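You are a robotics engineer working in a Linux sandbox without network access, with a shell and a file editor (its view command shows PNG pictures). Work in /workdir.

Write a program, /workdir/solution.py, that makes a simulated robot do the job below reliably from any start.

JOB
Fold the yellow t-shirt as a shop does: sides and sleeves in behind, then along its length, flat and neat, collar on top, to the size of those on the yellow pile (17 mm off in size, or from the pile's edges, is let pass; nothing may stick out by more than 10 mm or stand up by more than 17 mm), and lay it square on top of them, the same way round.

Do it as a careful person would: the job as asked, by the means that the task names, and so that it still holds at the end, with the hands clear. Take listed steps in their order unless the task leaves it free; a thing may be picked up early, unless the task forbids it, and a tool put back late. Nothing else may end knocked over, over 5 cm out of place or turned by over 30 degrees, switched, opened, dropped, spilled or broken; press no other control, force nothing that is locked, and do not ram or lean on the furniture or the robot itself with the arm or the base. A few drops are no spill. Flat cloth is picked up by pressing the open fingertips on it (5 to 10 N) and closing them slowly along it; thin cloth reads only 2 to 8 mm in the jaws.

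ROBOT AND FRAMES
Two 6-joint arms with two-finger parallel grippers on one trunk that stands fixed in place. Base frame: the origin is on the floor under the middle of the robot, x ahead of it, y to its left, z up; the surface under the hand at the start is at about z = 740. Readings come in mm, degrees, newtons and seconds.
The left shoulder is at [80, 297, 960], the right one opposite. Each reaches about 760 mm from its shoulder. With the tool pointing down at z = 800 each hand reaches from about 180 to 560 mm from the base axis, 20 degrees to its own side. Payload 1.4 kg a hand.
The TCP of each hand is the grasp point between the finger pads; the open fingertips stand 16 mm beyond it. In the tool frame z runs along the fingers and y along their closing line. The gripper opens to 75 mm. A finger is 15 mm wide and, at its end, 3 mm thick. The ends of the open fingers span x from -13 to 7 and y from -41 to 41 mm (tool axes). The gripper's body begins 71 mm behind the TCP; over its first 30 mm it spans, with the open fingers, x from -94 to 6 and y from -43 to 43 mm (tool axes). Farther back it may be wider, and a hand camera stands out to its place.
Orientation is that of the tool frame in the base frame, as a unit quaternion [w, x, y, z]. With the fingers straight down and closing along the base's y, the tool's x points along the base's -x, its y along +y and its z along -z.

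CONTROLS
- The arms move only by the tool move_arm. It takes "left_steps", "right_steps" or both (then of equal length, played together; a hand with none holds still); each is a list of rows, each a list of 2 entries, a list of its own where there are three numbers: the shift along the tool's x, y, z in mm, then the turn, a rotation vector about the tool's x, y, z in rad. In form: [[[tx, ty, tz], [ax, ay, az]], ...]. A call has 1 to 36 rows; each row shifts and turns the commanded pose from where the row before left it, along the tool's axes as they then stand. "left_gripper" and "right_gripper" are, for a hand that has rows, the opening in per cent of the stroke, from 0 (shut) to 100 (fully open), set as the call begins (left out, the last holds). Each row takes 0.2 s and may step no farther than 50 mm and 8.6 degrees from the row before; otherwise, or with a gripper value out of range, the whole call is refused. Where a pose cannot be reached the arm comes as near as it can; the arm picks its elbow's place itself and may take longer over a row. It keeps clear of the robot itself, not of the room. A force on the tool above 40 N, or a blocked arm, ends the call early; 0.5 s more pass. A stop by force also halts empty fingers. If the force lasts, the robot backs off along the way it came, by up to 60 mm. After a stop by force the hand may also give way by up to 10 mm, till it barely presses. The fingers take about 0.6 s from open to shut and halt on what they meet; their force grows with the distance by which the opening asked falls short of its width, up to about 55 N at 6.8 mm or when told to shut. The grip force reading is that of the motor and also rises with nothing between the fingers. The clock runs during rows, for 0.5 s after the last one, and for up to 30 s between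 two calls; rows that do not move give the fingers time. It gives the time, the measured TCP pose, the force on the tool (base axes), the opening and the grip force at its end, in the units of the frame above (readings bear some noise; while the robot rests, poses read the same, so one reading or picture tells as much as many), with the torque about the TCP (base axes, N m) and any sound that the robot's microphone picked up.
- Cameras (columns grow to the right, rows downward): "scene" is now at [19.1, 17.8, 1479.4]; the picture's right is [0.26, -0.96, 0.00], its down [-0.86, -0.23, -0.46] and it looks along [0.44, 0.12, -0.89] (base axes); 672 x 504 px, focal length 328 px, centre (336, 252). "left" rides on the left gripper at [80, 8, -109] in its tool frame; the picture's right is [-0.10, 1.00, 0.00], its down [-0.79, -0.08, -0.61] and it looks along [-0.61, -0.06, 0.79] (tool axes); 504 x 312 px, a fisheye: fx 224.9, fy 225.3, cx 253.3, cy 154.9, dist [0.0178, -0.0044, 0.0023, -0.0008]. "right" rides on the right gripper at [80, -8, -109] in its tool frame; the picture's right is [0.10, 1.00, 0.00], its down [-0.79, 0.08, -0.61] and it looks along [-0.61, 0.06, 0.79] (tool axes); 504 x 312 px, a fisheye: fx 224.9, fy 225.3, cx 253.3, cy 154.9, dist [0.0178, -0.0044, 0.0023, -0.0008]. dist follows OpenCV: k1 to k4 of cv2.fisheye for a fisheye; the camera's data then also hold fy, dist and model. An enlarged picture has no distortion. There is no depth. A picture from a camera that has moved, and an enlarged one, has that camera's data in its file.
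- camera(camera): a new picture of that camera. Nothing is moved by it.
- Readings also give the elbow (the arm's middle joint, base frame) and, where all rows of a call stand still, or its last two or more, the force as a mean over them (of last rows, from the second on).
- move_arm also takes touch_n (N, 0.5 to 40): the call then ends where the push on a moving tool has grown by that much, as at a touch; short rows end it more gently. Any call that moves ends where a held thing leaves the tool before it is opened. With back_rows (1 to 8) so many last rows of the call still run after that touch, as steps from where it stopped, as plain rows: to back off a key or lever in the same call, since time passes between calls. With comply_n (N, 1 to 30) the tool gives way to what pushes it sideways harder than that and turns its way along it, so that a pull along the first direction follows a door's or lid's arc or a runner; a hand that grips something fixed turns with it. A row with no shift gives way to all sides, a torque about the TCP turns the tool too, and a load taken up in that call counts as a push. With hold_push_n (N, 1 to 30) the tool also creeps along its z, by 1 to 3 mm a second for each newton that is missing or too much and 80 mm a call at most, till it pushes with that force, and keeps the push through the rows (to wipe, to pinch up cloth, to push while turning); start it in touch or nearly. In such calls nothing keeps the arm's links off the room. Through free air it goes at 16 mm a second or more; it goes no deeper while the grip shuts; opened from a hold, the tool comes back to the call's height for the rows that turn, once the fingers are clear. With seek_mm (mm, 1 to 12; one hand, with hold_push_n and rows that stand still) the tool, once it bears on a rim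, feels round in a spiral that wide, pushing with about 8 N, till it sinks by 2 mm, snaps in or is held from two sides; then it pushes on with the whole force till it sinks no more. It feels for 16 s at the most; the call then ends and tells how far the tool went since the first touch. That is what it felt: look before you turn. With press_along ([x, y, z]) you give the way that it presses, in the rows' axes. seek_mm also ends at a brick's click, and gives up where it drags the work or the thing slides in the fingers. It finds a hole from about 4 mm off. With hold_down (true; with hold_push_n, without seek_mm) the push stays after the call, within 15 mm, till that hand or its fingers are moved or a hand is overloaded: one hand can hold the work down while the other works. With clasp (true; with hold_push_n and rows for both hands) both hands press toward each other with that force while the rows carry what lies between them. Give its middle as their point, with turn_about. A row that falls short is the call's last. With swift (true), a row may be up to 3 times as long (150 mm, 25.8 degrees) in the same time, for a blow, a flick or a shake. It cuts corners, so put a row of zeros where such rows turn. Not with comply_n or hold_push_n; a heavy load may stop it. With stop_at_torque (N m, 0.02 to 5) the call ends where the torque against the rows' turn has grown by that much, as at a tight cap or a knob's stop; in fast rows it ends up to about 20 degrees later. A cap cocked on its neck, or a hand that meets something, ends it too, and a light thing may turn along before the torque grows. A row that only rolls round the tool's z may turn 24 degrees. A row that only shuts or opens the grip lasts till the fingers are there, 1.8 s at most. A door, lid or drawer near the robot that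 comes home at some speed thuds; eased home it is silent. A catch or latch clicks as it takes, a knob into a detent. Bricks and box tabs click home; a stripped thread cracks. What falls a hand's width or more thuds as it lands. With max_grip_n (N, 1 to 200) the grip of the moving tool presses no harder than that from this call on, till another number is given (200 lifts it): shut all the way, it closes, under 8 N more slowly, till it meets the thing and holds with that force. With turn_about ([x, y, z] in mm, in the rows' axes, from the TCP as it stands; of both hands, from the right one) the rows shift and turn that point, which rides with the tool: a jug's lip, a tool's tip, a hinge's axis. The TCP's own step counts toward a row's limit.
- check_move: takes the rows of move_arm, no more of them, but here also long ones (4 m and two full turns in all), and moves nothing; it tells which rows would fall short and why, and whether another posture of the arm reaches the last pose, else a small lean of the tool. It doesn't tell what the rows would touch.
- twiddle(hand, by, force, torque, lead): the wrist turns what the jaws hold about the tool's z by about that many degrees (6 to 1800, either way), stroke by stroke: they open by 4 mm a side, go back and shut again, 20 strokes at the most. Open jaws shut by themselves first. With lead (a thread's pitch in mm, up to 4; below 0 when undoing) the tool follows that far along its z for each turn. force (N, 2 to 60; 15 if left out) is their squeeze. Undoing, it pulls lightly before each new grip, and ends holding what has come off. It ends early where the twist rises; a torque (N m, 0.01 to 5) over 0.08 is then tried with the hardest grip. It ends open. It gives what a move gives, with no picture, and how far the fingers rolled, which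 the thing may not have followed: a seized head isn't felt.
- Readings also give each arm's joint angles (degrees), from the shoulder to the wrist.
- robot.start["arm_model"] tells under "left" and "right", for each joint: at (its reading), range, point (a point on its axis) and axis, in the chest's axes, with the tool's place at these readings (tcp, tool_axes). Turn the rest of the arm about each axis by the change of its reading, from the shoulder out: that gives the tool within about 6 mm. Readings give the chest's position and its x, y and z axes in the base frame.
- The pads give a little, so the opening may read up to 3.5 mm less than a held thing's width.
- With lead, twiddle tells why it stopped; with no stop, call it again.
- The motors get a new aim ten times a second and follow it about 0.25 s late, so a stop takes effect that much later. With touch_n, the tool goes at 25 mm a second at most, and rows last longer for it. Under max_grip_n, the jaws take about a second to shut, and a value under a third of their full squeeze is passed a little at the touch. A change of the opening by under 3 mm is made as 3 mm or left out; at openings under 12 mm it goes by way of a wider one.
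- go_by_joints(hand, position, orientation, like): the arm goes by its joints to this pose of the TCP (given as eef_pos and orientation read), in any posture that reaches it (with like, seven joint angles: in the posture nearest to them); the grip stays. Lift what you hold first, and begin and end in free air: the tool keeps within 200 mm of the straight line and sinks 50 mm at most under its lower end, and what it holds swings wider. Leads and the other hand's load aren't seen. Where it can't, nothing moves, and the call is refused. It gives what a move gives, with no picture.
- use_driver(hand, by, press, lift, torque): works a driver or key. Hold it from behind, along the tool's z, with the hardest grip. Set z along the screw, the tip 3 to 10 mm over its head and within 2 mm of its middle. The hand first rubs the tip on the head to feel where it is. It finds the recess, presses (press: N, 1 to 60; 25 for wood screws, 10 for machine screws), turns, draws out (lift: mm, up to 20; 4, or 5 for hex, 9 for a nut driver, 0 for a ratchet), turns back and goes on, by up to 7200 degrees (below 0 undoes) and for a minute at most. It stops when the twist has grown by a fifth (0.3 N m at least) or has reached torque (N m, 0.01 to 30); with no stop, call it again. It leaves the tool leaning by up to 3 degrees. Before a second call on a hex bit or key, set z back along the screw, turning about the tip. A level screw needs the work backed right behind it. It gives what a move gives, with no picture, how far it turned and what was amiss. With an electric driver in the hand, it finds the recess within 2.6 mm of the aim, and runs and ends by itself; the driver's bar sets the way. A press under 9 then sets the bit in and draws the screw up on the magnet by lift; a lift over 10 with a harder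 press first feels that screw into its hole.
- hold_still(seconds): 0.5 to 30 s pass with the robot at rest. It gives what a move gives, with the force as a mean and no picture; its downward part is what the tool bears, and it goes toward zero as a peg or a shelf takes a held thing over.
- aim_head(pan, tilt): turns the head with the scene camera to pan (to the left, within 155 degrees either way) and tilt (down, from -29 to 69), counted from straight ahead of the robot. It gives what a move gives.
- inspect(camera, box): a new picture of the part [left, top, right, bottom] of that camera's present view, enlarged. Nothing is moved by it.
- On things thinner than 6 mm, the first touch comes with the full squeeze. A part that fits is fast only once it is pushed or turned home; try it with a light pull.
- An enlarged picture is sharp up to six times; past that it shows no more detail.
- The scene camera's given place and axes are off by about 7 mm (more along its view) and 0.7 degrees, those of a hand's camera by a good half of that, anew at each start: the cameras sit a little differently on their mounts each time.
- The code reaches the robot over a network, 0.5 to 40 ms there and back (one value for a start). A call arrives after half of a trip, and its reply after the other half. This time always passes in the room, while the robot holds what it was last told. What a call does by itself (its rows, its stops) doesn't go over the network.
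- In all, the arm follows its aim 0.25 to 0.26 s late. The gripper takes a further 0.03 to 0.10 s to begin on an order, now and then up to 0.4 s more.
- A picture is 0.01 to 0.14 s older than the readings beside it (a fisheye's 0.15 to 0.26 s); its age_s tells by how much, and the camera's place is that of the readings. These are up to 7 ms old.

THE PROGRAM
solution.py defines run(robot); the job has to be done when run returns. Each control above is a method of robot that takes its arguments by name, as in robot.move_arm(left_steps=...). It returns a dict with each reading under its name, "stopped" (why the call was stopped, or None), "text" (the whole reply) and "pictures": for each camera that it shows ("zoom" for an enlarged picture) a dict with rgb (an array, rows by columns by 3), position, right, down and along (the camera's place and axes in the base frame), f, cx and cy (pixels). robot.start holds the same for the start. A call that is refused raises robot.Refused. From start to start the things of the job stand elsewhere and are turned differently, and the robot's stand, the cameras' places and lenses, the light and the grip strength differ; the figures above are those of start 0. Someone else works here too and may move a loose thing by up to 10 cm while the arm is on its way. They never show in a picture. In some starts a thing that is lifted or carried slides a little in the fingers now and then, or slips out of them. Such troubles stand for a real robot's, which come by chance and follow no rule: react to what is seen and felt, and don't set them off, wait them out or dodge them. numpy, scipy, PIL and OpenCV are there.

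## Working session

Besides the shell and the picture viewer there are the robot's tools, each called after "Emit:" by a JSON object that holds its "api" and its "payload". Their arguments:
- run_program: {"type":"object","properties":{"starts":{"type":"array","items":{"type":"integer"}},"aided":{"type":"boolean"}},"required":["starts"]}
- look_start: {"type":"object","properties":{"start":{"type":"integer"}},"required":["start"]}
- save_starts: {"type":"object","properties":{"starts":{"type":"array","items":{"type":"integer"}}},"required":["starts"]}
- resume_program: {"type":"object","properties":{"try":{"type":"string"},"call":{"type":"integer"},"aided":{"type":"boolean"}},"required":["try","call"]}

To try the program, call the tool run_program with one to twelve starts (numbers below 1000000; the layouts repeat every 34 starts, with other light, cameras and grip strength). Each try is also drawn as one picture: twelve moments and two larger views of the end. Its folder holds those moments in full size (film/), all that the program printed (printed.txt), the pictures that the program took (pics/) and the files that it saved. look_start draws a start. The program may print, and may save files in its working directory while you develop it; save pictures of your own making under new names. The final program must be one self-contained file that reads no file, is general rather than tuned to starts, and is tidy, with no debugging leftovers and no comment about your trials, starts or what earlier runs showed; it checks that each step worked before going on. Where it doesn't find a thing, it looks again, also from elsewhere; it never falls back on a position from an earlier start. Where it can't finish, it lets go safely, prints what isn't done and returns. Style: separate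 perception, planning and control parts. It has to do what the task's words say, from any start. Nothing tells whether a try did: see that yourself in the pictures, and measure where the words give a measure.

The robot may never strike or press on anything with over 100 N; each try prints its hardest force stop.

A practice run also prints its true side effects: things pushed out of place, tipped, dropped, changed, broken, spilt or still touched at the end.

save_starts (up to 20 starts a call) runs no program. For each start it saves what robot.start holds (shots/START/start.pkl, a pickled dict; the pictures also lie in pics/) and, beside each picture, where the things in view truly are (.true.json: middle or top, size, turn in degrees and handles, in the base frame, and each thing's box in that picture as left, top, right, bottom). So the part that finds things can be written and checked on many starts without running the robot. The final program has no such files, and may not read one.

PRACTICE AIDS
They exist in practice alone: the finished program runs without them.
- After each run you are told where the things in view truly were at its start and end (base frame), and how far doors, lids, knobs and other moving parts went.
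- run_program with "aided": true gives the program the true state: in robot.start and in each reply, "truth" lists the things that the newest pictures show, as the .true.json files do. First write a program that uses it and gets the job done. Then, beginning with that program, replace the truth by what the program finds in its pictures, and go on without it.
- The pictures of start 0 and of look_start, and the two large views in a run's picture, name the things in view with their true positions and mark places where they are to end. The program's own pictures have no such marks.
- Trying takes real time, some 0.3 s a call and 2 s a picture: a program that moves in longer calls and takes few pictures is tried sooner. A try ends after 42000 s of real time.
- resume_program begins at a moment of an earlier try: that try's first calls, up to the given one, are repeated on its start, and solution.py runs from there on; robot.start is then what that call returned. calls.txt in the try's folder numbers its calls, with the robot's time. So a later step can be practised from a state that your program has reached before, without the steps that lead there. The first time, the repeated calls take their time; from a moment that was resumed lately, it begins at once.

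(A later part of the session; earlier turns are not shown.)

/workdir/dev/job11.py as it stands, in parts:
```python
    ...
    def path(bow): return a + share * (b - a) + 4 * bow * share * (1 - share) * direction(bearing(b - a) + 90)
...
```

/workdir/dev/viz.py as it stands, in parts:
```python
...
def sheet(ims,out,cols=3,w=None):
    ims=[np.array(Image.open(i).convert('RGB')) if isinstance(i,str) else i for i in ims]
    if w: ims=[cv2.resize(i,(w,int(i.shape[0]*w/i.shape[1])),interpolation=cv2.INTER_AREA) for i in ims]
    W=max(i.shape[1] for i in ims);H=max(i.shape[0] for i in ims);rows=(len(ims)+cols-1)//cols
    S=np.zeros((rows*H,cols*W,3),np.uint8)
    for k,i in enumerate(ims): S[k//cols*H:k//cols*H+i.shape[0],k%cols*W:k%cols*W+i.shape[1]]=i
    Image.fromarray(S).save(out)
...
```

```bash
cd /workdir/runs; ls -d 02[3-7]* | head -70 | tr '\n' ' '; echo; cat 02[3-6]*/log.txt | grep -E "STOP|SHORT" | sed -E 's/[0-9.]+/N/g' | sort | uniq -c | sort -rn | cut -c1-260 | head -20; echo; cat 02[4-6]*/log.txt | grep sees | awk '{for(i=1;i<=NF;i++){if($i=="share")s=$(i+1); if($i=="n")n=$(i+1); if($i=="surprise")p=$(i+1)}; c++; if(s<0.6||n<120||p>40)print}END{print c}' | head -40; cat 026_start462/log.txt | cut -c1-220
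```

```text
023_start122 023_start14 023_start146 023_start189 023_start227 023_start256 023_start288 023_start313 023_start357 023_start374 023_start40 023_start73 024_start10 024_start109 024_start136 024_start184 024_start220 024_start264 024_start302 024_start317 024_start364 024_start405 024_start54 024_start73 025_start126 025_start166 025_start202 025_start206 025_start257 025_start272 025_start311 025_start354 025_start390 025_start425 025_start44 025_start88 026_start462 026_start508 026_start534 026_start551 026_start590 026_start637 026_start651 026_start696 026_start731 026_start751 026_start804 026_start844 027_start3 
      6   STOP stopped in row N (right hand): the arm was blocked; the commanded pose is now the measured one
      5   SHORT ['left '] row N (row N: the arm would meet the robot's body; short by N mm and N degrees)
      4   STOP stopped in row N (right hand): the force on the tool changed by as much as was asked; the commanded pose now lies on the row's line, as far along as the tool got
      2   STOP stopped in row N (left hand): the force on the tool changed by as much as was asked; the commanded pose now lies on the row's line, as far along as the tool got
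      1   STOP stopped in row N (left hand): the held thing left the tool; the commanded pose is now the measured one
      1   SHORT ['right'] row N (row N: the arm would meet the robot's body; short by N mm and N degrees)

  right sees: change [ 1.4 -2.7  1.1] [-0.2 -0.2 -0.5] share 0.57 n 241 surprise 2
  right sees: change [-7.3 -0.2 -3.6] [-0.7  0.7  1. ] share 0.51 n 197 surprise 8
  right sees: change [-1.7  4.1  2.6] [ 0.4 -0.   0.5] share 0.36 n 165 surprise 3
  right sees: change [ 5.4 -5.  -2.1] [-0.4 -0.8 -0.2] share 0.30 n 180 surprise 5
  right sees: change [-6.5 -4.3 -8.7] [-1.5  0.8  1.2] share 0.44 n 266 surprise 21
  right sees: change [ 0.7 -2.5  2.2] [ 0.  -0.1 -0.6] share 0.52 n 212 surprise 2
  right sees: change [-7.1 -4.6 -4.6] [-1.   1.7  0.1] share 0.53 n 314 surprise 10
  right sees: change [-0.7 -1.2 -1.3] [-0.4 -0.1  0.1] share 0.56 n 210 surprise 1
  right sees: change [ 1.4 -3.6 -4.4] [-1.1 -0.3  0.6] share 0.53 n 300 surprise 11
  right sees: change [-3.8 -4.6 -5.5] [-0.8  1.4 -0.6] share 0.58 n 268 surprise 7
  left sees: change [-4.6 -5.4 -2.2] [ 0.1  0.8 -0.9] share 0.49 n 251 surprise 9
  right sees: change [-0.9 -3.2 -3.6] [-1.2  0.1 -0.1] share 0.56 n 236 surprise 5
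  right sees: change [-9.7 -6.6  1. ] [-3.   0.9 -1.1] share 0.46 n 336 surprise 11
  right sees: change [-2.9  5.4  0. ] [0.1 0.1 0.7] share 0.28 n 190 surprise 4
  right sees: change [ 5.7 -1.1  2.2] [-0.1 -1.2 -0.3] share 0.54 n 226 surprise 4
  right sees: change [-6.4  2.8 -8.9] [-0.6  1.   0.5] share 0.52 n 269 surprise 11
  left sees: change [  3.2 -14.8  -8.8] [-0.9  0.5  0.8] share 0.91 n 458 surprise 43
  right sees: change [-3.  -1.7 -1.4] [-0.6  0.   0.2] share 0.48 n 209 surprise 2
  right sees: change [-1.3 -1.5 -3.4] [-0.5  0.3  0.3] share 0.30 n 124 surprise 2
  right sees: change [ 5.2 -1.9 -2. ] [-0.3 -0.8 -0.4] share 0.41 n 226 surprise 7
  right sees: change [ 2.  -3.7 -1.3] [-0.6 -0.2 -0.5] share 0.55 n 220 surprise 3
  right sees: change [ 3.  -2.7 -0.6] [-0.3 -0.5 -0.1] share 0.34 n 125 surprise 2
  right sees: change [-0.  -3.7 -3.6] [-1.1 -0.   0.2] share 0.29 n 134 surprise 4
  right sees: change [-3.2  2.1 -1.4] [-0.4  0.2  0.3] share 0.52 n 262 surprise 2
  right sees: change [ 1.   2.5 -2.8] [-0.1  0.  -0.3] share 0.31 n 207 surprise 5
  right sees: change [ 3.9  1.9 -3.5] [-0.4 -0.6  0.4] share 0.47 n 378 surprise 8
  right sees: change [3.9 0.7 1.5] [ 0.2 -0.9  0.1] share 0.49 n 217 surprise 2
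  right sees: change [-1.2  0.6 -0.4] [ 0.1  0.4 -0.3] share 0.34 n 221 surprise 1
  right sees: change [-0.4  3.9 -2.4] [-0.2  0.3  0.2] share 0.44 n 338 surprise 1
  right sees: change [-3.2  0.9 -3.8] [-0.4  0.6  0.1] share 0.53 n 209 surprise 2
  right sees: change [3.8 2.6 4.3] [ 0.1 -0.5  0.1] share 0.10 n 33 surprise 2
  right sees: change [-2.8  5.2 -5.4] [-0.3  0.1  0.7] share 0.44 n 250 surprise 8
  right sees: change [3.  1.5 4.9] [ 0.6 -0.9 -0.1] share 0.49 n 213 surprise 3
  right sees: change [ 3.6 -1.5 -1.4] [-0.4 -0.8  0.1] share 0.42 n 177 surprise 5
  right sees: change [-0.1 -2.2 -1.8] [-0.6  0.  -0.3] share 0.53 n 218 surprise 2
  right sees: change [ 0.6 -1.8 -3.7] [-1.1 -0.7  1. ] share 0.56 n 264 surprise 14
  right sees: change [-1.5  0.9 -1. ] [-0.3 -0.4  0.5] share 0.55 n 234 surprise 2
  right sees: change [ 8.5 -3.6 -0.4] [-0.4 -1.4 -0.4] share 0.44 n 181 surprise 13
  right sees: change [ 9.  -2.6  3.1] [-0.7 -1.5  0. ] share 0.55 n 260 surprise 6
  right sees: change [ 0.5 -1.  -3.7] [-0.8 -0.2  0.4] share 0.27 n 154 surprise 6
START [294.9 -11.1] 14.4 pile [ 517.1 -342.2] -16.4
  TRUTH top 748 own [[256, 145, 742], [339, -178, 742], [695, -176, 743], [571, 313, 743]] neck [719, 91, 742] corners [[256, 145, 742], [339, -178, 742], [695, -176, 743], [571, 313, 743]]
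0: shift [-1.  -0.1] 0.0 share 1.00 strain 0.2
  middles [[503.0, 42.0], [494.0, 52.0], [484.0, 68.0], [476.0, 91.0], [475.0, 117.0], [479.0, 143.0], [490.0, 165.0]]
  costs left [ 16   7   1   0   0   0   0   0   6  58 169]
  hold left (30, 135) heading 0.0
  costs right [244 117  33  10   4   2  21 101 221 725 682]
  hold right (362, -165) heading 40.0
  left sees: change [-4.8 -2.   4.1] [-1.4 -2.4  1.5] share 0.99 n 606 surprise 6
  right sees: change [ -9.5   2.2 -16.6] [-2.4  2.2  1.7] share 0.76 n 349 surprise 3
[press 2] t=19.8 real=118 gap=210
    l tip=[291.2 126.1 744.8] e=[ 1.7 -1.3  4.8] h/l/t=1/6/0 F=[ 0.4 -0.3 10.5] o=39.9
    r tip=[687.8 -81.2 733.8] e=[ 0.1  0.5 -6.2] h/l/t=39/43/0 F=[2.5 1.  9.1] o=39.9
  left touch: off 1.8 sd 3.9
  right touch: off -9.2 sd 3.4
  landed {'left': (array([ 2.4, -1.4,  1.2]), 3.4, np.float64(10.7)), 'right': (array([-5.6, -0.7, -4.4]), 2.3, np.float64(8.6))}
[laid] t=27.4 real=663 gap=154
    l tip=[606.9 361.9 738.5] e=[ 3.3  0.2 -7.5] h/l/t=-99/2/5 F=[ 2.7 -0.4  0.5] o=3.1
    r tip=[339.7   7.6 747.9] e=[-0.8  1.5  1.9] h/l/t=-58/20/0 F=[-2.8 -3.6  1.4] o=2.1
  TRUTH top 766 own [[614, 402, 742], [346, 367, 742], [281, 14, 743], [752, 97, 742]] neck [521, -36, 742] corners [[346, 367, 742], [281, 14, 743], [752, 97, 742], [614, 402, 742]]
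1: shift [ 4.9 17.7] -1.8 share 0.96 strain 0.9
  left sees: change [ 0.1  4.2 -0.7] [-0.2 -0.2  0.6] share 0.90 n 479 surprise 2
  right sees: change [13.9  3.1 -2. ] [-0.  -0.7 -0.8] share 0.99 n 836 surprise 17
[press 12] t=48.4 real=956 gap=150
    l tip=[400.4 349.1 743.1] e=[-4.3  0.1  3.1] h/l/t=95/12/0 F=[-0.6  0.3  9.3] o=40.1
    r tip=[423.4  -9.9 737.3] e=[6.3 4.6 7.3] h/l/t=95/13/-1 F=[ 3.2  2.2 11.2] o=40.1
  left touch: off 0.1 sd 3.0
  right touch: off -5.7 sd 3.0
  landed {'left': (array([-7.2, -0.9,  0.8]), 2.9, np.float64(9.5)), 'right': (array([ 6.3,  3.4, -2.6]), 2.9, np.float64(11.4))}
[top] t=56.0 real=1373 gap=46
    l tip=[ 447.8  411.2 1116.1] e=[-6.7 -3.  -3.9] h/l/t=40/31/-9 F=[-0.1 -0.7 -2. ] o=2.9
    r tip=[ 191.4  149.7 1124.5] e=[0.2 4.2 4.5] h/l/t=50/36/10 F=[2.  2.4 0.9] o=2.7
[laid] t=62.4 real=1630 gap=141
    l tip=[712.5 155.8 758.2] e=[ 2.1 -2.5  4.2] h/l/t=31/50/-12 F=[-1.1 -0.5  1.7] o=2.9
    r tip=[ 449.  -107.9  751.9] e=[ 1.8  2.5 -2.1] h/l/t=46/13/0 F=[-3.2 -1.2  1.3] o=2.7
  TRUTH top 767 own [[588, 322, 742], [695, 204, 753], [395, 18, 746], [283, 151, 745]] neck [380, -75, 742] corners [[282, 163, 744], [448, -132, 754], [740, 162, 753], [577, 330, 752]]
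2: shift [-3.6 -7.5] 0.3 share 1.00 strain 0.6
  far edge [87. 86. 87. 88. 89. 89. 89. 90. 90. 90.]
  left sees: change [ 0.4  2.6 -8.1] [0.9 0.5 0.7] share 0.96 n 425 surprise 17
  right sees: change [ 4.8 -5.4 -6.1] [-0.7  0.9  0.3] share 0.82 n 390 surprise 12
[press 12] t=85.5 real=1879 gap=32
    l tip=[572.2 319.3 735.3] e=[ 2.7 -2.2  5.3] h/l/t=45/10/-1 F=[-5.5  1.1  7.6] o=42.8
    r tip=[292.2 170.9 738.4] e=[-4.8  2.4  8.4] h/l/t=47/20/-2 F=[0.7 2.1 8.5] o=42.6
  left touch: off -7.7 sd 3.0
  right touch: off -4.6 sd 2.9
  landed {'left': (array([ 5.1, -6.5, -3.4]), 2.9, np.float64(8.0)), 'right': (array([-2. , -1.6, -2.8]), 2.5, np.float64(10.3))}
  held {'left': array([ 12.9, -23.5]), 'right': array([ 313. , -110.7])} got {'left': array([ 13.9, -36.4]), 'right': array([ 315.5, -132. ])}
  TRUTH top 763 own [[595, 320, 744], [688, 214, 754], [394, 26, 747], [289, 150, 755]] neck [379, -68, 742] corners [[279, 136, 747], [447, -125, 755], [735, 175, 752], [586, 321, 742]]
  far edge moved [-12.  -8.  -7.  -6.  -6.  -5.  -4.  -5.  -4.]
[laid] t=93.6 real=2449 gap=70
    l tip=[629.2 274.9 772.8] e=[11.3  0.9  8.8] h/l/t=45/22/-4 F=[ 0.1 -0.3  2.2] o=2.9
    r tip=[460.8   8.2 785.6] e=[-0.3  0.8 -4.4] h/l/t=46/8/-0 F=[0.5 0.5 0.9] o=2.5
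  TRUTH top 774 own [[654, 258, 755], [686, 221, 754], [396, 39, 746], [460, -21, 774]] neck [377, -53, 742] corners [[329, 17, 744], [442, -114, 755], [733, 182, 752], [612, 296, 751]]
3: at [673.4 244.2] -134.5 shift [ -5.  -14.3] 0.2 left [81. 83. 85. 87. 89. 91. 91. 90. 87. 86.] right [-86. -84. -83. -88. -90. -88. -87. -89. -91. -94.] end 433 [409. 421. 425. 422. 421. 421. 424. 431. 428. 420.]
  left sees: change [ -4.9 -10.4  -1.6] [-0.5  0.3 -1.4] share 0.91 n 675 surprise 15
[press 12] t=114.2 real=2777 gap=296
    l tip=[340.2   5.2 738.6] e=[-0.1 -5.5  6.6] h/l/t=-45/17/5 F=[ 0.1 -0.4  9.6] o=54.2
  left touch: off -6.4 sd 2.9
  landed {'left': (array([10.8,  1.2, -3.6]), 2.9, np.float64(14.9))}
  right sees: change [ 4.6 -1.9 -0.1] [-0.2 -1.  -0.1] share 0.61 n 236 surprise 4
[press 12] t=131.0 real=4018 gap=37
    r tip=[442.5 -91.4 733.6] e=[2.9 2.4 2.6] h/l/t=134/25/-4 F=[ 0.2 -0.3 10.7] o=54.2
  right touch: off -10.4 sd 3.0
  landed {'right': (array([15.1,  9.6, -5. ]), 4.2, np.float64(10.9))}
  corners {'left': (415.0, -74.0), 'right': (420.0, 70.0)} got {'left': array([391.8, -70.9]), 'right': array([387.6,  74. ])}
[towed] t=138.1 real=4717 gap=49
    l tip=[187.9  24.  924.7] e=[ 0.9  3.3 -2.2] h/l/t=-65/33/3 F=[ 1.4 -1.8  0.7] o=2.7
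    r tip=[ 252.7 -115.   922.4] e=[ 1.4  2.  -0.6] h/l/t=114/26/-4 F=[1.8 0.9 0.2] o=3.8
  TRUTH top 956 own [[470, 76, 754], [490, 30, 753], [204, 1, 884], [279, -69, 879]] neck [205, -45, 938] corners [[180, 29, 926], [257, -133, 943], [517, -25, 754], [450, 128, 749]]
  SLAB [526, -349, 771] -16 tilt 0
  SLAB [536, -349, 750] -19 tilt 0
  hem guess [481.2  65.2] -156.2 found [ 1.9 10.7] -1.5 share 0.78 hands [283.8  -3.5]
  TRUTH top 829 own [[471, 79, 750], [491, 29, 754], [435, 94, 777], [416, 93, 753]] neck [453, 58, 801] corners [[293, 77, 756], [368, -95, 753], [518, -26, 752], [445, 138, 795]]
  SLAB [536, -349, 750] -19 tilt 0
  SLAB [526, -349, 771] -16 tilt 0
[laid] t=143.0 real=5135 gap=43
    l tip=[445.4 121.8 791.3] e=[-0.9 -1.7 -3.7] h/l/t=-68/33/0 F=[-2.7  0.3  0.9] o=2.7
    r tip=[493.4 -19.4 791.3] e=[-6.1 -0.4 -3.7] h/l/t=114/25/0 F=[-5.7 -1.5 -0.4] o=3.8
  TRUTH top 784 own [[470, 77, 748], [490, 30, 748], [441, 92, 771], [416, 93, 755]] neck [517, 78, 749] corners [[292, 77, 756], [368, -95, 753], [559, -1, 751], [484, 142, 749]]
5: at [312.5 -10.1] 21.6 shift [11.5  5.3] -0.8 left [93. 92. 89. 88. 86. 85. 85. 84. 85.] right [-77. -90. -89. -88. -87. -86. -85. -83. -83.] end 234 [134. 225. 231. 236. 225. 217. 216. 212. 224. 219.]
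  TRUTH top 784 own [[470, 77, 748], [490, 30, 748], [441, 92, 771], [416, 93, 755]] neck [517, 78, 749] corners [[292, 77, 756], [368, -95, 753], [559, -1, 751], [484, 142, 749]]
PILE [ 519.1 -343.4] -16.6 share 1.00
PLAN cost 4.3 at 158 (array([361.6, -56.7]), -17)
  right sees: change [-1.1  5.4 -4.4] [-0.3 -0.6  0.7] share 0.27 n 139 surprise 10
[press 12] t=166.8 real=5685 gap=386
    r tip=[453.9 -29.2 742.5] e=[0.  1.  7.3] h/l/t=21/10/14 F=[ 3.2  0.1 11.6] o=53.8
[shut] t=168.9 real=5865 gap=379
    r tip=[452.7 -19.2 740.3] e=[ 3.9 -3.   1.5] h/l/t=21/10/13 F=[-2.3 -2.1 10.6] o=9.0
  got [127.  -60.1] edge -85.91365397785768 at 124.08634602214232
  stage at 124 got 127 span 134 turn -38 to [254.3 -24.7] -16.6
[staged] t=172.9 real=6270 gap=403
    r tip=[ 358.3 -111.   753.8] e=[-2.3  1.7 -2.2] h/l/t=-17/10/18 F=[ 2.2  1.2 -0.2] o=8.2
  TRUTH top 783 own [[437, -45, 748], [419, -93, 746], [423, -18, 771], [405, 1, 755]] neck [475, -78, 747] corners [[254, -122, 747], [450, -167, 749], [488, -3, 750], [296, 63, 757]]
7: at [254.9 -19.2] -16.0 shift [-1.   5.5] 0.6 left [93. 92. 90. 89. 88. 87. 85. 83. 83.] right [-69. -91. -91. -90. -89. -79. -76. -84. -85.] end 230 [217. 220. 228. 227. 221. 216. 212. 217. 225. 220.]
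  right sees: change [-1.   3.9 -2. ] [-0.1  0.3  0.2] share 0.42 n 218 surprise 3
[press 7] t=194.6 real=7016 gap=415
    r tip=[ 378.2 -130.6  743.4] e=[-9.3 -0.7  3.1] h/l/t=-16/9/13 F=[2.3 1.2 9.4] o=54.0
[shut] t=196.7 real=7172 gap=408
    r tip=[ 385.1 -118.1  741.7] e=[ 3. -1.  2.] h/l/t=-17/10/14 F=[-3.  -2.7 13.3] o=6.3
  got [152.4 -59.1] edge -85.0 at 158
  drag at 158 grip [155.4 -61.1] span 332 turn -1 slip [-3.2 -2.  -1.3 -0.8 -0.4] end -2.0 T [ 410.8 -311.2] -16.6 clamp [-0.8 10.4]
[b] t=201.1 real=7552 gap=524
    r tip=[ 493.8 -336.2  834.7] e=[-4.4 -1.  -5.3] h/l/t=-19/10/23 F=[-4.   2.2 -0.2] o=6.3
  TRUTH top 878 own [[533, -254, 783], [528, -306, 815], [519, -228, 789], [495, -221, 761]] neck [572, -291, 790] corners [[373, -193, 760], [402, -365, 790], [553, -377, 832], [575, -219, 753]]
  SLAB [526, -349, 771] -16 tilt 0
  SLAB [536, -349, 750] -19 tilt 0
  PRINT b [-52.8  41.8] -10.2 score 0.73 grip in it [146.5 -37. ] planned -1.8
[d] t=203.0 real=7695 gap=526
    r tip=[ 532.1 -405.7  791.2] e=[-4.   2.  -6.8] h/l/t=-19/10/24 F=[-4.7  2.5 -0.2] o=6.3
  TRUTH top 837 own [[568, -298, 788], [570, -367, 789], [555, -286, 809], [528, -260, 796]] neck [615, -338, 783] corners [[419, -415, 785], [595, -434, 786], [609, -251, 791], [412, -229, 794]]
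  SLAB [527, -350, 771] -17 tilt 0
  SLAB [536, -349, 750] -19 tilt 0
  PRINT d [-15.1   3.6] -1.7 score 0.79 grip in it [160.1 -58.3] planned 0.0
  TRUE ERROR [-12.1  19.6] 16.2
[e] t=204.7 real=7784 gap=527
    r tip=[ 519.6 -426.8  792.4] e=[-4.9  5.6 -5.6] h/l/t=-33/9/24 F=[ 3.1 -1.3 -0.7] o=6.3
  TRUTH top 837 own [[571, -324, 789], [562, -393, 789], [560, -311, 809], [537, -282, 797]] neck [614, -372, 783] corners [[404, -416, 785], [582, -465, 788], [620, -284, 794], [424, -233, 801]]
  SLAB [527, -350, 771] -17 tilt 0
  SLAB [536, -349, 750] -19 tilt 0
  PRINT e [-15.2 -13.2] -11.0 score 0.81 grip in it [164.5 -58.2] planned 0.0
  TRUE ERROR [-9.1  1.1] 7.4
[f] t=206.1 real=7889 gap=527
    r tip=[ 518.3 -431.2  794.6] e=[-3.2  4.2 -3.4] h/l/t=-42/10/24 F=[ 3.7 -0.9  0. ] o=6.3
  TRUTH top 839 own [[573, -332, 789], [562, -402, 789], [562, -318, 809], [540, -288, 797]] neck [611, -383, 783] corners [[403, -417, 785], [571, -473, 786], [623, -295, 793], [430, -234, 802]]
  SLAB [527, -351, 771] -17 tilt 0
  SLAB [536, -349, 750] -19 tilt 0
  PRINT f [-13.5 -17.3] -13.3 score 0.81 grip in it [165.2 -56.9] planned 0.0
  TRUE ERROR [-6.6 -3.3] 4.9
  TRUTH top 830 own [[573, -331, 788], [563, -400, 789], [563, -317, 809], [540, -287, 796]] neck [612, -381, 783] corners [[403, -417, 784], [574, -471, 785], [624, -292, 792], [430, -234, 802]]
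  TRUE ERROR [-6.4 -1.8] 5.4
  PRINT end [-14.7 -13.2] -7.9 score 0.82
[end] t=224.2 real=8054 gap=467
    l tip=[149.9 543.8 999.6] e=[-0.1  3.8 -0.4] h/l/t=69/11/0 F=[ 0.   0.4 -0.9] o=68.5
    r tip=[  90.7 -542.9  999.6] e=[ 0.7 -2.9 -0.4] h/l/t=-81/11/-0 F=[ 0.4 -1.5  1.1] o=75.0
```

```bash
cd /workdir/dev; cat t47.py t48.py t44.py stereo.py t39.py viz.py | cut -c1-260
```

```text
exec(open('/workdir/dev/off.py').read())
Frame.rectangle=lambda self,a,b,h=94.5: rect(self,a,b,h)
FOLDED_RIM=along_outline(rect(Frame((0,0),0),0,225),8)
exec(open('/workdir/dev/f3.py').read())
piles={11:(409,-442,-17),24:(532,-420,-20)}
for s in range(34):
    t=json.load(open(f'/workdir/shots/{s}/pics/000_scene.true.json'))['things']
    f=[x for x in t if 'folded' in x['name']]
    if f: f=max(f,key=lambda x:x['centre'][2]); piles[s]=(*f['centre'][:2],f['yaw']+90)
base=np.array([60,-300.])
if __name__=='__main__':
  import time
  for s,(x,y,a) in sorted(piles.items(),key=lambda p:p[1][0]):
    T=centred((x,y),a,228); K=centred((410,55),25,228); t0=time.time()
    c,S=plan_staging(K,T,base); o=f'{s:2d} {x:4.0f} {y:5.0f} {a:4.0f} cost {c:4.1f} '
    if S is not None:
        u=pull_point(K,S); o+=f'grip {T.local(S.at(*CORNER_GRIP))-(114,0)} turn {S.angle-T.angle:.0f} u {u:.0f} R {np.linalg.norm(S.at(u,-55)-base):.0f} gap {gap_between(S,T):.0f}'
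    S=S or K; tow=Tow(T,CORNER_GRIP+HOLD_OFFSET,base); tow.steer(S.at(*CORNER_GRIP),S.at(*TAIL)); print(o,*[np.round(x) for x in tow.debug],round(time.time()-t0,1))
src=open('/workdir/dev/t47.py').read().split("if __name__")[0]
exec(src)
code=open('/workdir/dev/f3.py').read().replace("- 570, 0)","- LIM, 0)").replace("overreach / 12","overreach / 3").replace("- 560, 0)","- 590, 0)").replace("range(30, 101, 7)","range(30, 122, 7)")
exec(code)
for LIM in (590,620):
  for s in (30,20,24,32):
    x,y,a=piles[s]
    T=centred((x,y),a,228); K=centred((410,55),25,228)
    c,S=plan_staging(K,T,base); o=f'{LIM} {s:2d} {x:4.0f} {y:5.0f} {a:4.0f} cost {c:4.1f} '
    if S is not None:
        u=pull_point(K,S); o+=f'grip {T.local(S.at(*CORNER_GRIP))-(114,0)} turn {S.angle-T.angle:.0f} u {u:.0f} R {np.linalg.norm(S.at(u,-55)-base):.0f} Rg {np.linalg.norm(S.at(50,-70)-base):.0f} gap {gap_between(S,T):.0f}'
    S=S or K; tow=Tow(T,CORNER_GRIP+HOLD_OFFSET,base); tow.steer(S.at(*CORNER_GRIP),S.at(*TAIL)); print(o,*[np.round(x) for x in tow.debug])
print(sorted((round(x),round(y),round(a),s) for s,(x,y,a) in piles.items()))
exec(open('/workdir/dev/t43.py').read().split("if __name__")[0])
from viz import sheet
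ims=[];rows=[]
def rigid(a,b):
    p,q=a-a.mean(0),b-b.mean(0); t=np.degrees(np.arctan2((p[:,0]*q[:,1]-p[:,1]*q[:,0]).sum(),(p*q).sum()))
    return Frame(b.mean(0)-Frame((0,0),t).at(*a.mean(0)),t)
for e in DATA:
    K,P,T=e['K'],e['P'],e['T']
    v7=View([cam(e['fs']['7'])],754); Q=centred(T.at(e['length']/2,0),T.angle,220)
    free=v7.grid.fill(rect(Q,-20,235,112))==0
    m7=v7.blob(rect(K,0,195))&free
    ring=K.local(v7.contour(m7)); model=np.c_[ring,outward_normals(ring,5)]
    model=model[(ring[:,0]>125)&(ring[:,1]>10)][::2]
    M=np.array([200.,60])
    out=[]
    for t in ('a','b'):
        if t not in e['fs']: continue
        v=View([cam(e['fs'][t])],754); tip=e['tips'][t][:2]
        guess=Frame((0,0),T.angle-(12 if t=='a' else 0)); guess=Frame(tip-guess.at(*(e['grip']+(12,12))),guess.angle)
        mask=v.blob(rect(guess,60,200,70))
        H,share=follow_edges(v,mask,model,guess,45,24)
        out.append((t,P.local(H.at(*M)-e['seen']),H.angle-P.angle,share))
        img=v.image(lambda r:r,754).copy()
        for p in v.grid.index(H.at(*model[:,:2].T)): cv2.circle(img,tuple(np.round(p).astype(int)),1,(0,0,255),-1)
        c=np.round(v.grid.index(guess.at(130,0))).astype(int); im=img[c[1]-130:c[1]+130,c[0]-130:c[0]+130].copy(); cv2.putText(im,e['d'][-3:]+t,(3,14),0,.5,(255,255,255),2); ims.append(im)
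    # truth
    a=np.vstack([e['C']['7'][0][1:,:2],e['C']['7'][1][:2]]); Kp=Frame(P.local(K.origin-e['seen']),K.angle-P.angle)
    res={}
    for t in e['C']:
        b=np.vstack([e['C'][t][0][1:,:2],e['C'][t][1][:2]]); F=rigid(Kp.local(a),b); G=rigid(Kp.local(a)[[1,3]],b[[1,3]])
        res[t]=(F,G)
    F,G=res['d']; tb=P.local(e['tips']['b'][:2]-e['seen']); td=P.local(e['tips']['d'][:2]-e['seen'])
    print(e['d'][-12:],' '.join(f"{t} M {m} ang {an:.0f} sh {s:.2f} true {res[t][1].at(*M)}" for t,m,an,s in out),'| tipb',tb,'tipd',td,'d: M',G.at(*M),F.at(*M),'ang %.1f'%F.angle,'centre',F.at(e['length']/2,0))
    rows.append(np.r_[out[-1][1],tb,td,F.at(*M),F.angle,res['b'][1].at(*M),e['length']])
sheet(ims,'/tmp/a.png',6); np.save('/tmp/rows.npy',rows)
"""stereo.py RUN name [starts]: true top view and height map from the survey pair"""
import sys,glob,pickle,re,os,numpy as np,cv2
exec(open('/workdir/dev/head.py').read()); exec(open('/workdir/dev/per.py').read())
from viz import sheet
def cam(d):
    c=Camera.__new__(Camera); c.__dict__.update(d); return c
from viz import load
def heights(path):
    o,a,z0,shots=pickle.load(open(path,'rb')); P=Frame(o,a); hands=list(map(cam,shots)); d=os.path.dirname(path); z0+=745
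    zooms=[load(f) for f in sorted(glob.glob(d+'/pics/*zoom.png'))]
    k=[i for i,z in enumerate(zooms) if z['rgb'].shape==hands[0].rgb.shape and (z['rgb']==hands[0].rgb).all()][0]
    cands=[Camera(z) for z in zooms[:k] if z['position'][2]>1400][-2:]
    S=min(cands[::-1],key=lambda c:round(np.linalg.norm(c.project(np.r_[P.at(112,0),z0])-(336,252))/60))
    scene,S,hands=S,hands[0],hands[1:]
    u,v=np.arange(270,-40,-1.0),np.arange(140,-140,-1.0); xy=P.at(*np.meshgrid(u,v,indexing='ij'))
    def top(c,im,z):
        px=c.project(np.dstack([xy,np.broadcast_to(z,xy.shape[:2])])).astype(np.float32); return cv2.remap(im,px[...,0],px[...,1],cv2.INTER_LINEAR)
    def tex(c):
        g=np.log(c.rgb[...,:2].astype(np.float32).sum(2)+20); g=cv2.GaussianBlur(g,(0,0),1.0)-cv2.GaussianBlur(g,(0,0),5)
        return g/np.sqrt(cv2.GaussianBlur(g*g,(0,0),6)+2e-5)*cv2.erode((c.rgb.max(2)>62).astype(np.uint8),np.ones((9,9),np.uint8))
    ts=tex(S); base=top(S,ts,z0); out=[]
    for B in hands:
        tb=tex(B); im=top(B,tb,z0); M=[]
        for r in range(50,265,12):
            for c in range(50,232,12):
                sc=cv2.matchTemplate(im[r-46:r+46,c-46:c+46],base[r-12:r+12,c-12:c+12],cv2.TM_CCOEFF_NORMED); _,m,_,(x,y)=cv2.minMaxLoc(sc)
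                if m>0.5: M.append((*P.at(u[r],v[c]),*P.at(u[r]-(y-34),v[c]-(x-34))))
        M=np.array(M).reshape(-1,4); piv=np.r_[P.at(112,0),z0]
        rs=np.c_[M[:,:2],np.full(len(M),z0)]-S.position; rb=np.c_[M[:,2:],np.full(len(M),z0)]-B.position; rb=rb@B.axes
        def res(x):
            C=B.moved(x*[1,1,1,.01,.01,.01],piv); w=rb@C.axes.T; n=np.cross(rs,w); n/=np.linalg.norm(n,axis=1,keepdims=True)
            d=C.position-S.position; t=(np.cross(d,w)*n).sum(1)/(np.cross(rs,w)*n).sum(1); z=S.position[2]+t*rs[:,2]
            rob=lambda e:np.sign(e)*fs*np.sqrt(np.log1p((e/fs)**2))
            return np.r_[rob(n@d/0.5*90/np.linalg.norm(d)),rob((z-z0)/60),x/[4,4,4,.6,.6,.6]]
        x=np.zeros(6)
        for fs in (3,1.5,0.7): x=least_squares(res,x).x
        out.append((B.moved(x*[1,1,1,.01,.01,.01],piv),tb,(np.abs(res(x)[:len(M)])<2).sum()))
    zs=z0+np.arange(-45,50,1.25)
    def ncc(x,y,s=3.5):
        f=lambda t:cv2.GaussianBlur(t,(0,0),s); return f(x*y)/np.sqrt(f(x*x)*f(y*y)+1e-2)
    Vs=[np.array([ncc(top(S,ts,z),top(B,tb,z)) for z in zs]) for B,tb,_ in out]
    sh=0; V=Vs[0]; cost=(1-V).astype(np.float32); tot=np.zeros_like(cost)
    for ax in (1,2):
        for fl in (1,-1):
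            c=np.moveaxis(cost,ax,0)[::fl]; L=c.copy()
                p=L[i-1]; m=p.min(0); q=np.minimum(p,m+3.0); q[1:]=np.minimum(q[1:],p[:-1]+.15); q[:-1]=np.minimum(q[:-1],p[1:]+.15); L[i]+=q-m
            tot+=np.moveaxis(L[::fl],0,ax)
    k=tot.argmin(0); Z=cv2.medianBlur(zs[k].astype(np.float32),5); conf=np.take_along_axis(V,k[None],0)[0]
    return P,Z,conf,top(scene,scene.rgb,z0),u,v
if __name__=='__main__':
    runs=sorted(glob.glob(f'/workdir/runs/{sys.argv[1]}_start*'),key=lambda p:int(p.split('start')[-1]))
    if len(sys.argv)>3: runs=[r for r in runs if r.split('start')[-1] in sys.argv[3].split(',')]
    ims=[]
    for r in runs:
        for name in sys.argv[2].split(','):
            f=f'{r}/survey_{name}.pkl'
            if not os.path.exists(f): continue
            if not os.path.exists(f+'.h'): P,Z,conf,rgb,u,v=heights(f); pickle.dump((Z,conf,rgb),open(f+'.h','wb'))
            Z,conf,rgb=pickle.load(open(f+'.h','rb')); rgb=rgb.copy()
            ok=(cv2.GaussianBlur(conf,(0,0),3)>0.25); med=np.median(Z[90:230,80:200])
            hm=cv2.applyColorMap(np.clip((Z-med+25)*255/50,0,255).astype(np.uint8),cv2.COLORMAP_JET)[...,::-1].copy(); hm[~ok]=60
            for t in (rgb,hm): cv2.putText(t,f"{r.split('start')[-1]}:{name} med {med:.0f}",(3,14),0,.5,(255,255,255),1)
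            ims+=[rgb,hm]
    sheet(ims,'/tmp/a.png',6 if len(sys.argv[2])==1 else 4)
import sys,re,glob,numpy as np
np.set_printoptions(precision=0,suppress=True,linewidth=200)
run=sys.argv[1]
def R(a): a=np.radians(a); return np.array([[np.cos(a),-np.sin(a)],[np.sin(a),np.cos(a)]])
for d in sorted(glob.glob(f'/workdir/runs/{run}_start*'),key=lambda p:int(p.split('start')[-1].split('_')[0])):
    L=open(d+'/log.txt').read(); print('==',d[-8:])
    slabs=re.findall(r'SLAB \[(-?\d+), (-?\d+), 77\d\] (-?[\d.]+)',L)
    q=re.search(r'PILE \[ *(\S+) +(\S+) *\] (\S+)',L); qs=np.array(q.groups(),float)
    p0=np.array(slabs[0],float) if slabs else np.array([532,-420,-20.]); pe=np.array(slabs[-1],float) if slabs else p0
    print('  pile',p0,'seen',(qs[:2]-p0[:2])@R(p0[2]),round(qs[2]-p0[2],1),'moved',pe-p0)
    tail=L[L.index('\n5:')-400:]; tag=None;last=None
    for line in tail.split('\n'):
        m=re.match(r'\[(\w+)\]',line)
        if m: tag=m.group(1)
        m=re.match(r' +r tip=\[([^]]*)\]',line)
        if m: tip=np.array(m.group(1).split(),float)
        m=re.search(r'TRUTH top (\d+) .* corners (\[\[.*\]\])',line)
        if m:
            c=np.array(eval(m.group(2)),float); last=(m.group(1),c)
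            if tag in('a','b','c','d','e','f'):
                l=(c[:,:2]-p0[:2])@R(p0[2]); o=np.argsort(np.arctan2(*(l-l.mean(0)).T[::-1])); l=l[o]
                print(f'  {tag} top {m.group(1)} tip {(tip[:2]-p0[:2])@R(p0[2])} {tip[2]:.0f}',' '.join(str(x) for x in l),c[o,2])
        m=re.match(r'([57]): at \[([^]]*)\] (\S+) shift (.*?\] \S+) .* end (\d+)',line)
        if m:
            c=last[1]; l=(c[:,:2]-np.array(m.group(2).split(),float))@R(float(m.group(3))); o=np.argsort(np.arctan2(*(l-l.mean(0)).T[::-1]))
            print(f'  {m.group(1)} top {last[0]} shift {m.group(4)} end {m.group(5)}',' '.join(str(x) for x in l[o]))
        if re.search('drag at|stage at|STOP|SHORT|TRAIL|hard',line): print('   ',line.strip()[:130])
import numpy as np, cv2, json, glob, os, sys
from PIL import Image
def load(p):
    d=json.load(open(p.replace('.png','.json'))); d={k:(np.array(v) if isinstance(v,list) else v) for k,v in d.items()}
    d['rgb']=np.array(Image.open(p).convert('RGB')); return d
def project(c,P):
    d=np.asarray(P,float)-c['position']; x,y,z=d@c['right'],d@c['down'],d@c['along']
    if c.get('model')=='fisheye':
        r=np.hypot(x,y)+1e-9; th=np.arctan2(r,z); k=c['dist']; td=th*(1+k[0]*th**2+k[1]*th**4+k[2]*th**6+k[3]*th**8)
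        return np.stack([c['cx']+c['f']*td*x/r,c['cy']+c['fy']*td*y/r],-1)
    return np.stack([c['cx']+c['f']*x/z,c['cy']+c['f']*y/z],-1)
def top(c,x0=100,x1=900,y0=-700,y1=600,z=742,s=1.0,grid=True):
    X,Y=np.meshgrid(np.arange(x1,x0,-s),np.arange(y1,y0,-s),indexing='ij')
    uv=project(c,np.stack([X,Y,np.full_like(X,z)],-1)).astype(np.float32)
    im=cv2.remap(c['rgb'],uv[...,0]-.5,uv[...,1]-.5,cv2.INTER_LINEAR)
    if grid:
        for x in range(-200,1300,100):
            for y in range(-1000,1000,100):
                cv2.drawMarker(im,(int((y1-y)/s),int((x1-x)/s)),(0,0,255),cv2.MARKER_CROSS,7)
            cv2.putText(im,str(x),(0,int((x1-x)/s)),0,.4,(0,0,255))
        for y in range(-1000,1000,100): cv2.putText(im,str(y),(int((y1-y)/s),10),0,.4,(0,0,255))
    return im
def sheet(ims,out,cols=3,w=None):
    ims=[np.array(Image.open(i).convert('RGB')) if isinstance(i,str) else i for i in ims]
    if w: ims=[cv2.resize(i,(w,int(i.shape[0]*w/i.shape[1])),interpolation=cv2.INTER_AREA) for i in ims]
    W=max(i.shape[1] for i in ims);H=max(i.shape[0] for i in ims);rows=(len(ims)+cols-1)//cols
    S=np.zeros((rows*H,cols*W,3),np.uint8)
    for k,i in enumerate(ims): S[k//cols*H:k//cols*H+i.shape[0],k%cols*W:k%cols*W+i.shape[1]]=i
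    Image.fromarray(S).save(out)
def last(): return sorted(glob.glob('/workdir/runs/*'),key=lambda p:int(os.path.basename(p).split('_')[0]))[-1]
if __name__=='__main__':
    # viz.py run pattern cols width [from to]
    run=last() if sys.argv[1]=='last' else glob.glob('/workdir/runs/'+sys.argv[1]+'*')[0]
    fs=sorted(glob.glob(run+'/'+sys.argv[2])); fs=[f for f in fs if '/000_' not in f]
    if len(sys.argv)>5: fs=eval('fs['+sys.argv[5]+']')
    ims=[]
    for f in fs:
        i=np.array(Image.open(f).convert('RGB')); cv2.putText(i,os.path.basename(f)[:-4],(4,18),0,.6,(255,255,0),2); ims.append(i)
    sheet(ims,'/tmp/a.png',int(sys.argv[3]),int(sys.argv[4])); print(len(fs))
def ray(c,u,v):
    x=(u-c['cx'])/c['f']; y=(v-c['cy'])/c.get('fy',c['f'])
    if c.get('model')=='fisheye':
        td=np.hypot(x,y); th=td; k=c['dist']
        for _ in range(8): th=td/(1+k[0]*th**2+k[1]*th**4+k[2]*th**6+k[3]*th**8)
        d=np.array([x/td*np.sin(th),y/td*np.sin(th),np.cos(th)])
    else: d=np.array([x,y,1.])
    d=d[0]*c['right']+d[1]*c['down']+d[2]*c['along']; return d/np.linalg.norm(d)
def tri(obs):
    A=np.zeros((3,3));b=np.zeros(3)
    for c,u,v in obs:
        d=ray(c,u,v);M=np.eye(3)-np.outer(d,d);A+=M;b+=M@c['position']
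    return np.linalg.solve(A,b)
def onplane(c,u,v,z):
    d=ray(c,u,v); return c['position']+d*(z-c['position'][2])/d[2]
```

```bash
cd /workdir/runs; for f in 02[4-6]*/log.txt; do if grep -qE "STOP|SHORT" $f; then echo "=== $f"; grep -v -E "TRUTH|SLAB" $f | grep -B3 -A4 -E "STOP|SHORT" | cut -c1-170; fi; done | head -120; cat 02[5-6]*/log.txt | python3 -c "
import sys,re,numpy as np,collections
d=collections.defaultdict(list);tag=None
for l in sys.stdin:
    m=re.match(r'\[(\w+)',l)
    if m: tag=m.group(1)
    m=re.search(r' e=\[([^]]*)\]',l)
    if m: d[tag].append(np.linalg.norm(np.array(m.group(1).split(),float)))
for k,v in d.items(): print(k,len(v),np.round(np.sort(v)[-8:]))
"; cat /workdir/dev/off.py /workdir/dev/head.py; cat /workdir/shots/3/pics/000_scene.true.json | head -c 1500
```

```text
=== 024_start364/log.txt
  hold right (362, -165) heading 20.0
  left sees: change [ 5.2  3.9 12.4] [-0.2 -1.5  0.2] share 0.72 n 657 surprise 3
  right sees: change [17.  -5.2 12.1] [-1.4 -3.4 -0.6] share 1.00 n 486 surprise 3
  STOP stopped in row 2 (right hand): the arm was blocked; the commanded pose is now the measured one
  weak ['right']
  STOP stopped in row 3 (right hand): the arm was blocked; the commanded pose is now the measured one
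[press 2] t=22.4 real=324 gap=228
    l tip=[308.  222.  751.2] e=[0. 0. 0.] h/l/t=-1/5/-0 F=[-0.3 -0.4  4.2] o=40.0
    r tip=[688.8 -16.2 753.9] e=[0. 0. 0.] h/l/t=21/47/-0 F=[-0.6 -1.2  2.9] o=40.0
  left touch: off 8.2 sd 4.1
=== 024_start405/log.txt
3: at [678.2 224.2] -141.6 shift [ 0.  12.9] -9.6 left [ 81.  87.  93. 100. 106. 111. 115. 121. 126. 127.] right [ -41.  -98.  -95.  -90.  -96.  -96. -107. -144. -164. -1
  left sees: change [ 2.3  1.8 -1.9] [1.6 0.9 0.5] share 0.77 n 581 surprise 10
  right sees: change [ 5.7 -1.1  2.2] [-0.1 -1.2 -0.3] share 0.54 n 226 surprise 4
  SHORT ['left '] row 2 (row 2: the arm would meet the robot's body; short by 4.0 mm and 1.0 degrees)
  STOP stopped in row 2 (right hand): the force on the tool changed by as much as was asked; the commanded pose now lies on the row's line, as far along as the tool got
  weak ['left', 'right']
[press 12] t=129.7 real=3681 gap=126
    l tip=[311.3  74.8 744.2] e=[-1.   1.8 -1.6] h/l/t=-52/34/3 F=[-1.2  2.4 15.1] o=52.4
    r tip=[ 431.4 -120.3  739.2] e=[-0.3 -1.9 -1.8] h/l/t=128/23/-3 F=[ 1.3 -0.4  9.2] o=52.2
--
  right touch: off -4.8 sd 2.9
  landed {'left': (array([4.8, 3.7, 1.9]), 0.0, np.float64(13.5)), 'right': (array([14.6,  1.3, -1.3]), 2.6, np.float64(11.2))}
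  MISSED ['left']
  SHORT ['left '] row 2 (row 2: the arm would meet the robot's body; short by 6.0 mm and 1.0 degrees)
  STOP stopped in row 3 (left hand): the force on the tool changed by as much as was asked; the commanded pose now lies on the row's line, as far along as the tool got
  weak ['left']
  SHORT ['left '] row 2 (row 2: the arm would meet the robot's body; short by 8.0 mm and 2.0 degrees)
  STOP stopped in row 2 (left hand): the force on the tool changed by as much as was asked; the commanded pose now lies on the row's line, as far along as the tool got
[press 2] t=140.6 real=4315 gap=126
    l tip=[314.3  76.2 745.8] e=[0. 0. 0.] h/l/t=-52/35/3 F=[0.  0.1 0.6] o=60.0
  left touch: off 1.8 sd 2.7
  landed {'left': (array([2.5, 4.3, 2.7]), 3.1, np.float64(1.7))}
=== 025_start126/log.txt
  left sees: change [-3.  -1.2  5.2] [-0.7 -0.9 -1. ] share 1.00 n 804 surprise 1
  right sees: change [ 0.7 -1.1 -1.6] [-1.8 -1.3 -0.3] share 1.00 n 437 surprise 2
  hard goal miss 18 gap 256 r [677. -33. 735.] q [22. 81. 34. 22. 83. -8.]
  STOP stopped in row 2 (right hand): the arm was blocked; the commanded pose is now the measured one
  weak ['right']
[press 7] t=22.7 real=363 gap=254
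    l tip=[295.6 218.2 745.5] e=[ 0.4 -0.1  0.4] h/l/t=-20/5/-0 F=[-0.1  0.   3.9] o=40.0
    r tip=[675.6 -31.9 737.1] e=[-2.7 -0.2 -4.3] h/l/t=33/44/-0 F=[ 1.2 -0.1  9.8] o=40.0
  left touch: off 2.5 sd 3.7
  right touch: off -5.9 sd 3.5
  STOP stopped in row 1 (right hand): the arm was blocked; the commanded pose is now the measured one
  landed {'left': (array([-2.9, -0.6,  2.2]), 3.0, np.float64(2.8)), 'right': (array([-2.9,  1.6,  2.1]), 2.5, np.float64(2.2))}
[laid] t=31.7 real=881 gap=171
    l tip=[605.7 367.2 747.9] e=[0.4 0.2 1.9] h/l/t=-110/0/2 F=[-6.5 -1.1  2.7] o=3.0
    r tip=[342.9  -0.6 748.1] e=[1.4 0.4 2.1] h/l/t=-52/20/0 F=[-1.2 -1.6  1.8] o=2.3
=== 025_start202/log.txt
  left sees: change [-5.5  8.7 -0.6] [ 2.4  1.2 -1.7] share 0.96 n 579 surprise 2
  right sees: change [-10.9   8.4  -4.1] [ 0.3  0.4 -1. ] share 1.00 n 571 surprise 3
  hard goal miss 28 gap 194 r [677. -40. 735.] q [21. 81. 34. 21. 83. -8.]
  STOP stopped in row 3 (right hand): the arm was blocked; the commanded pose is now the measured one
  weak ['right']
  STOP stopped in row 3 (right hand): the arm was blocked; the commanded pose is now the measured one
[press 7] t=23.7 real=411 gap=195
    l tip=[258.6 118.  743.4] e=[0. 0. 0.] h/l/t=59/5/0 F=[-0.8  1.3  4.7] o=39.9
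    r tip=[681.8 -38.6 739.1] e=[0. 0. 0.] h/l/t=31/46/-1 F=[-1.1 -1.1  2.7] o=39.9
  left touch: off 0.4 sd 3.8
=== 025_start354/log.txt
  right touch: off -10.5 sd 3.1
  landed {'left': (array([ 7.1,  8.4, -4.3]), 6.1, np.float64(13.3)), 'right': (array([ 5.1, -2.2, -5.6]), 2.9, np.float64(9.0))}
  corners {'left': (440.0, -63.0), 'right': (428.0, 66.0)} got {'left': array([414. , -63.7]), 'right': array([411. ,  71.2])}
  STOP stopped in row 5 (left hand): the held thing left the tool; the commanded pose is now the measured one
[towed] t=121.0 real=3398 gap=39
    l tip=[347.9 -18.  805.6] e=[0. 0. 0.] h/l/t=-43/38/3 F=[ 1.1 -0.4 -1.2] o=0.0
    r tip=[ 451.6 -103.8  807.5] e=[0. 0. 0.] h/l/t=133/21/-2 F=[ 0.4  0.6 -1.7] o=3.2
[laid] t=127.7 real=3779 gap=35
=== 026_start551/log.txt
    r tip=[ 175.8 -418.2  796.8] e=[-0.5 -2.3 -1.2] h/l/t=-25/12/23 F=[ 1.8 -1.4 -0.8] o=6.2
  PRINT e [ 7.6 -0.6] -1.1 score 0.95 grip in it [ 22.4 -63.3] planned 0.0
  TRUE ERROR [ 8.  -7.3] -1.2
  SHORT ['right'] row 1 (row 1: the arm would meet the robot's body; short by 5.0 mm and 1.0 degrees)
  STOP stopped in row 3 (right hand): the force on the tool changed by as much as was asked; the commanded pose now lies on the row's line, as far along as the tool got
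  hard goal miss 23 gap 534 r [ 173. -409.  798.] q [-48.  18. 130.  46.  74. -20.]
[f] t=189.4 real=6639 gap=534
    r tip=[ 176.2 -410.4  795.6] e=[ 3.2 -1.9 -2.4] h/l/t=-31/-8/20 F=[-0.5  1.   0.7] o=6.2
  PRINT f [ 2.2 -2.6] -3.8 score 0.95 grip in it [ 27.1 -58.9] planned 0.0
press 243 [12. 12. 13. 13. 14. 15. 15. 16.]
laid 192 [13. 13. 14. 14. 15. 15. 19. 25.]
top 48 [10. 10. 10. 11. 12. 15. 17. 40.]
towed 48 [ 4.  4.  4.  5.  6.  7. 30. 33.]
shut 48 [ 6.  7.  8.  8.  8.  9. 11. 13.]
staged 24 [ 8.  8.  8.  8.  9.  9. 17. 17.]
a 12 [ 6.  7.  7.  8.  8.  9.  9. 13.]
b 24 [ 6.  6.  6.  6.  7.  7. 10. 44.]
c 12 [ 4.  5.  5.  6.  6.  9. 10. 14.]
d 24 [ 5.  6.  6.  8.  8.  9. 15. 24.]
end 48 [ 7.  8.  8. 10. 10. 17. 46. 64.]
e 12 [ 4.  6.  6.  9.  9. 10. 11. 39.]
f 12 [ 4.  4.  4.  5.  6.  7.  8. 39.]
"""offline access to the drags of runs 025/026"""
import sys,glob,json,re,pickle,os,numpy as np,cv2
from PIL import Image
D='/workdir/dev/'
for f in ('head.py','per.py','kin.py','per2.py','per3.py'): exec(open(D+f).read())
np.set_printoptions(precision=1,suppress=True,linewidth=200)
def wrap(d): return (d+180)%360-180
def rect(frame,u0,u1,half=94.5): return frame.at(np.array([u0,u0,u1,u1],float),np.array([half,-half,-half,half]))
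def cam(f):
    j=json.load(open(f[:-4]+'.json')); j['rgb']=np.array(Image.open(f).convert('RGB')); return Camera(j)
def drags(run):
    for d in sorted(glob.glob(f'/workdir/runs/{run}_start*'),key=lambda p:int(p.split('start')[-1].split('_')[0])):
        L=open(d+'/log.txt').read()
        fs=[f for f in sorted(glob.glob(d+'/pics/*zoom.png')) if json.load(open(f[:-4]+'.json'))['position'][2]>1300]
        truths=re.findall(r'TRUTH top (\d+) own .* neck (\S.*?\]|None) corners (\[\[.*\]\])',L)
        yield d,L,fs,truths
import copy
from dataclasses import astuple, dataclass, replace

import cv2
import numpy as np
from scipy import ndimage
from scipy.optimize import least_squares
from scipy.spatial import cKDTree
from scipy.spatial.transform import Rotation as Rot
{"time_s": 0.0, "things": [{"name": "yellow t-shirt", "centre": [474.0, -21.0, 742.0], "corners": [[215.0, 98.0, 742.0], [279.0, -229.0, 742.0], [635.0, -246.0, 743.0], [538.0, 249.0, 743.0]], "top_z": 749.0, "own_corners": [[215.0, 98.0, 742.0], [279.0, -229.0, 742.0], [635.0, -246.0, 743.0], [538.0, 249.0, 743.0]], "lies_open": 1.0, "neck": [673.0, 18.0, 742.0], "box": [253, 183, 406, 315]}, {"name": "folded yellow t-shirt", "centre": [370.0, -378.0, 771.0], "size": [189.0, 229.0, 21.0], "yaw": -84.0, "tilt": 0, "foot_top_z": [761.0, 782.0], "box": [414, 222, 491, 290]}, {"name": "folded yellow t-shirt", "centre": [382.0, -369.0, 750.0], "size": [189.0, 229.0, 21.0], "yaw": -86.0, "tilt": 0, "foot_top_z": [738.0, 762.0], "box": [411, 227, 479, 290]}]}
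```

```bash
cd /workdir/dev; cat > /tmp/v.py <<'E'
import glob,pickle,sys
sys.path.insert(0,'/workdir/dev')
from viz import *
ims=[]
for r in sorted(glob.glob('/workdir/runs/026_*'))[:12:2]:
    fs=sorted(glob.glob(r+'/pics/*_right.png'))
    ims+=[fs[-2],fs[-1]]
sheet(ims,'/tmp/a.png',3)
E
python3 /tmp/v.py
```

```text
(no output)
```

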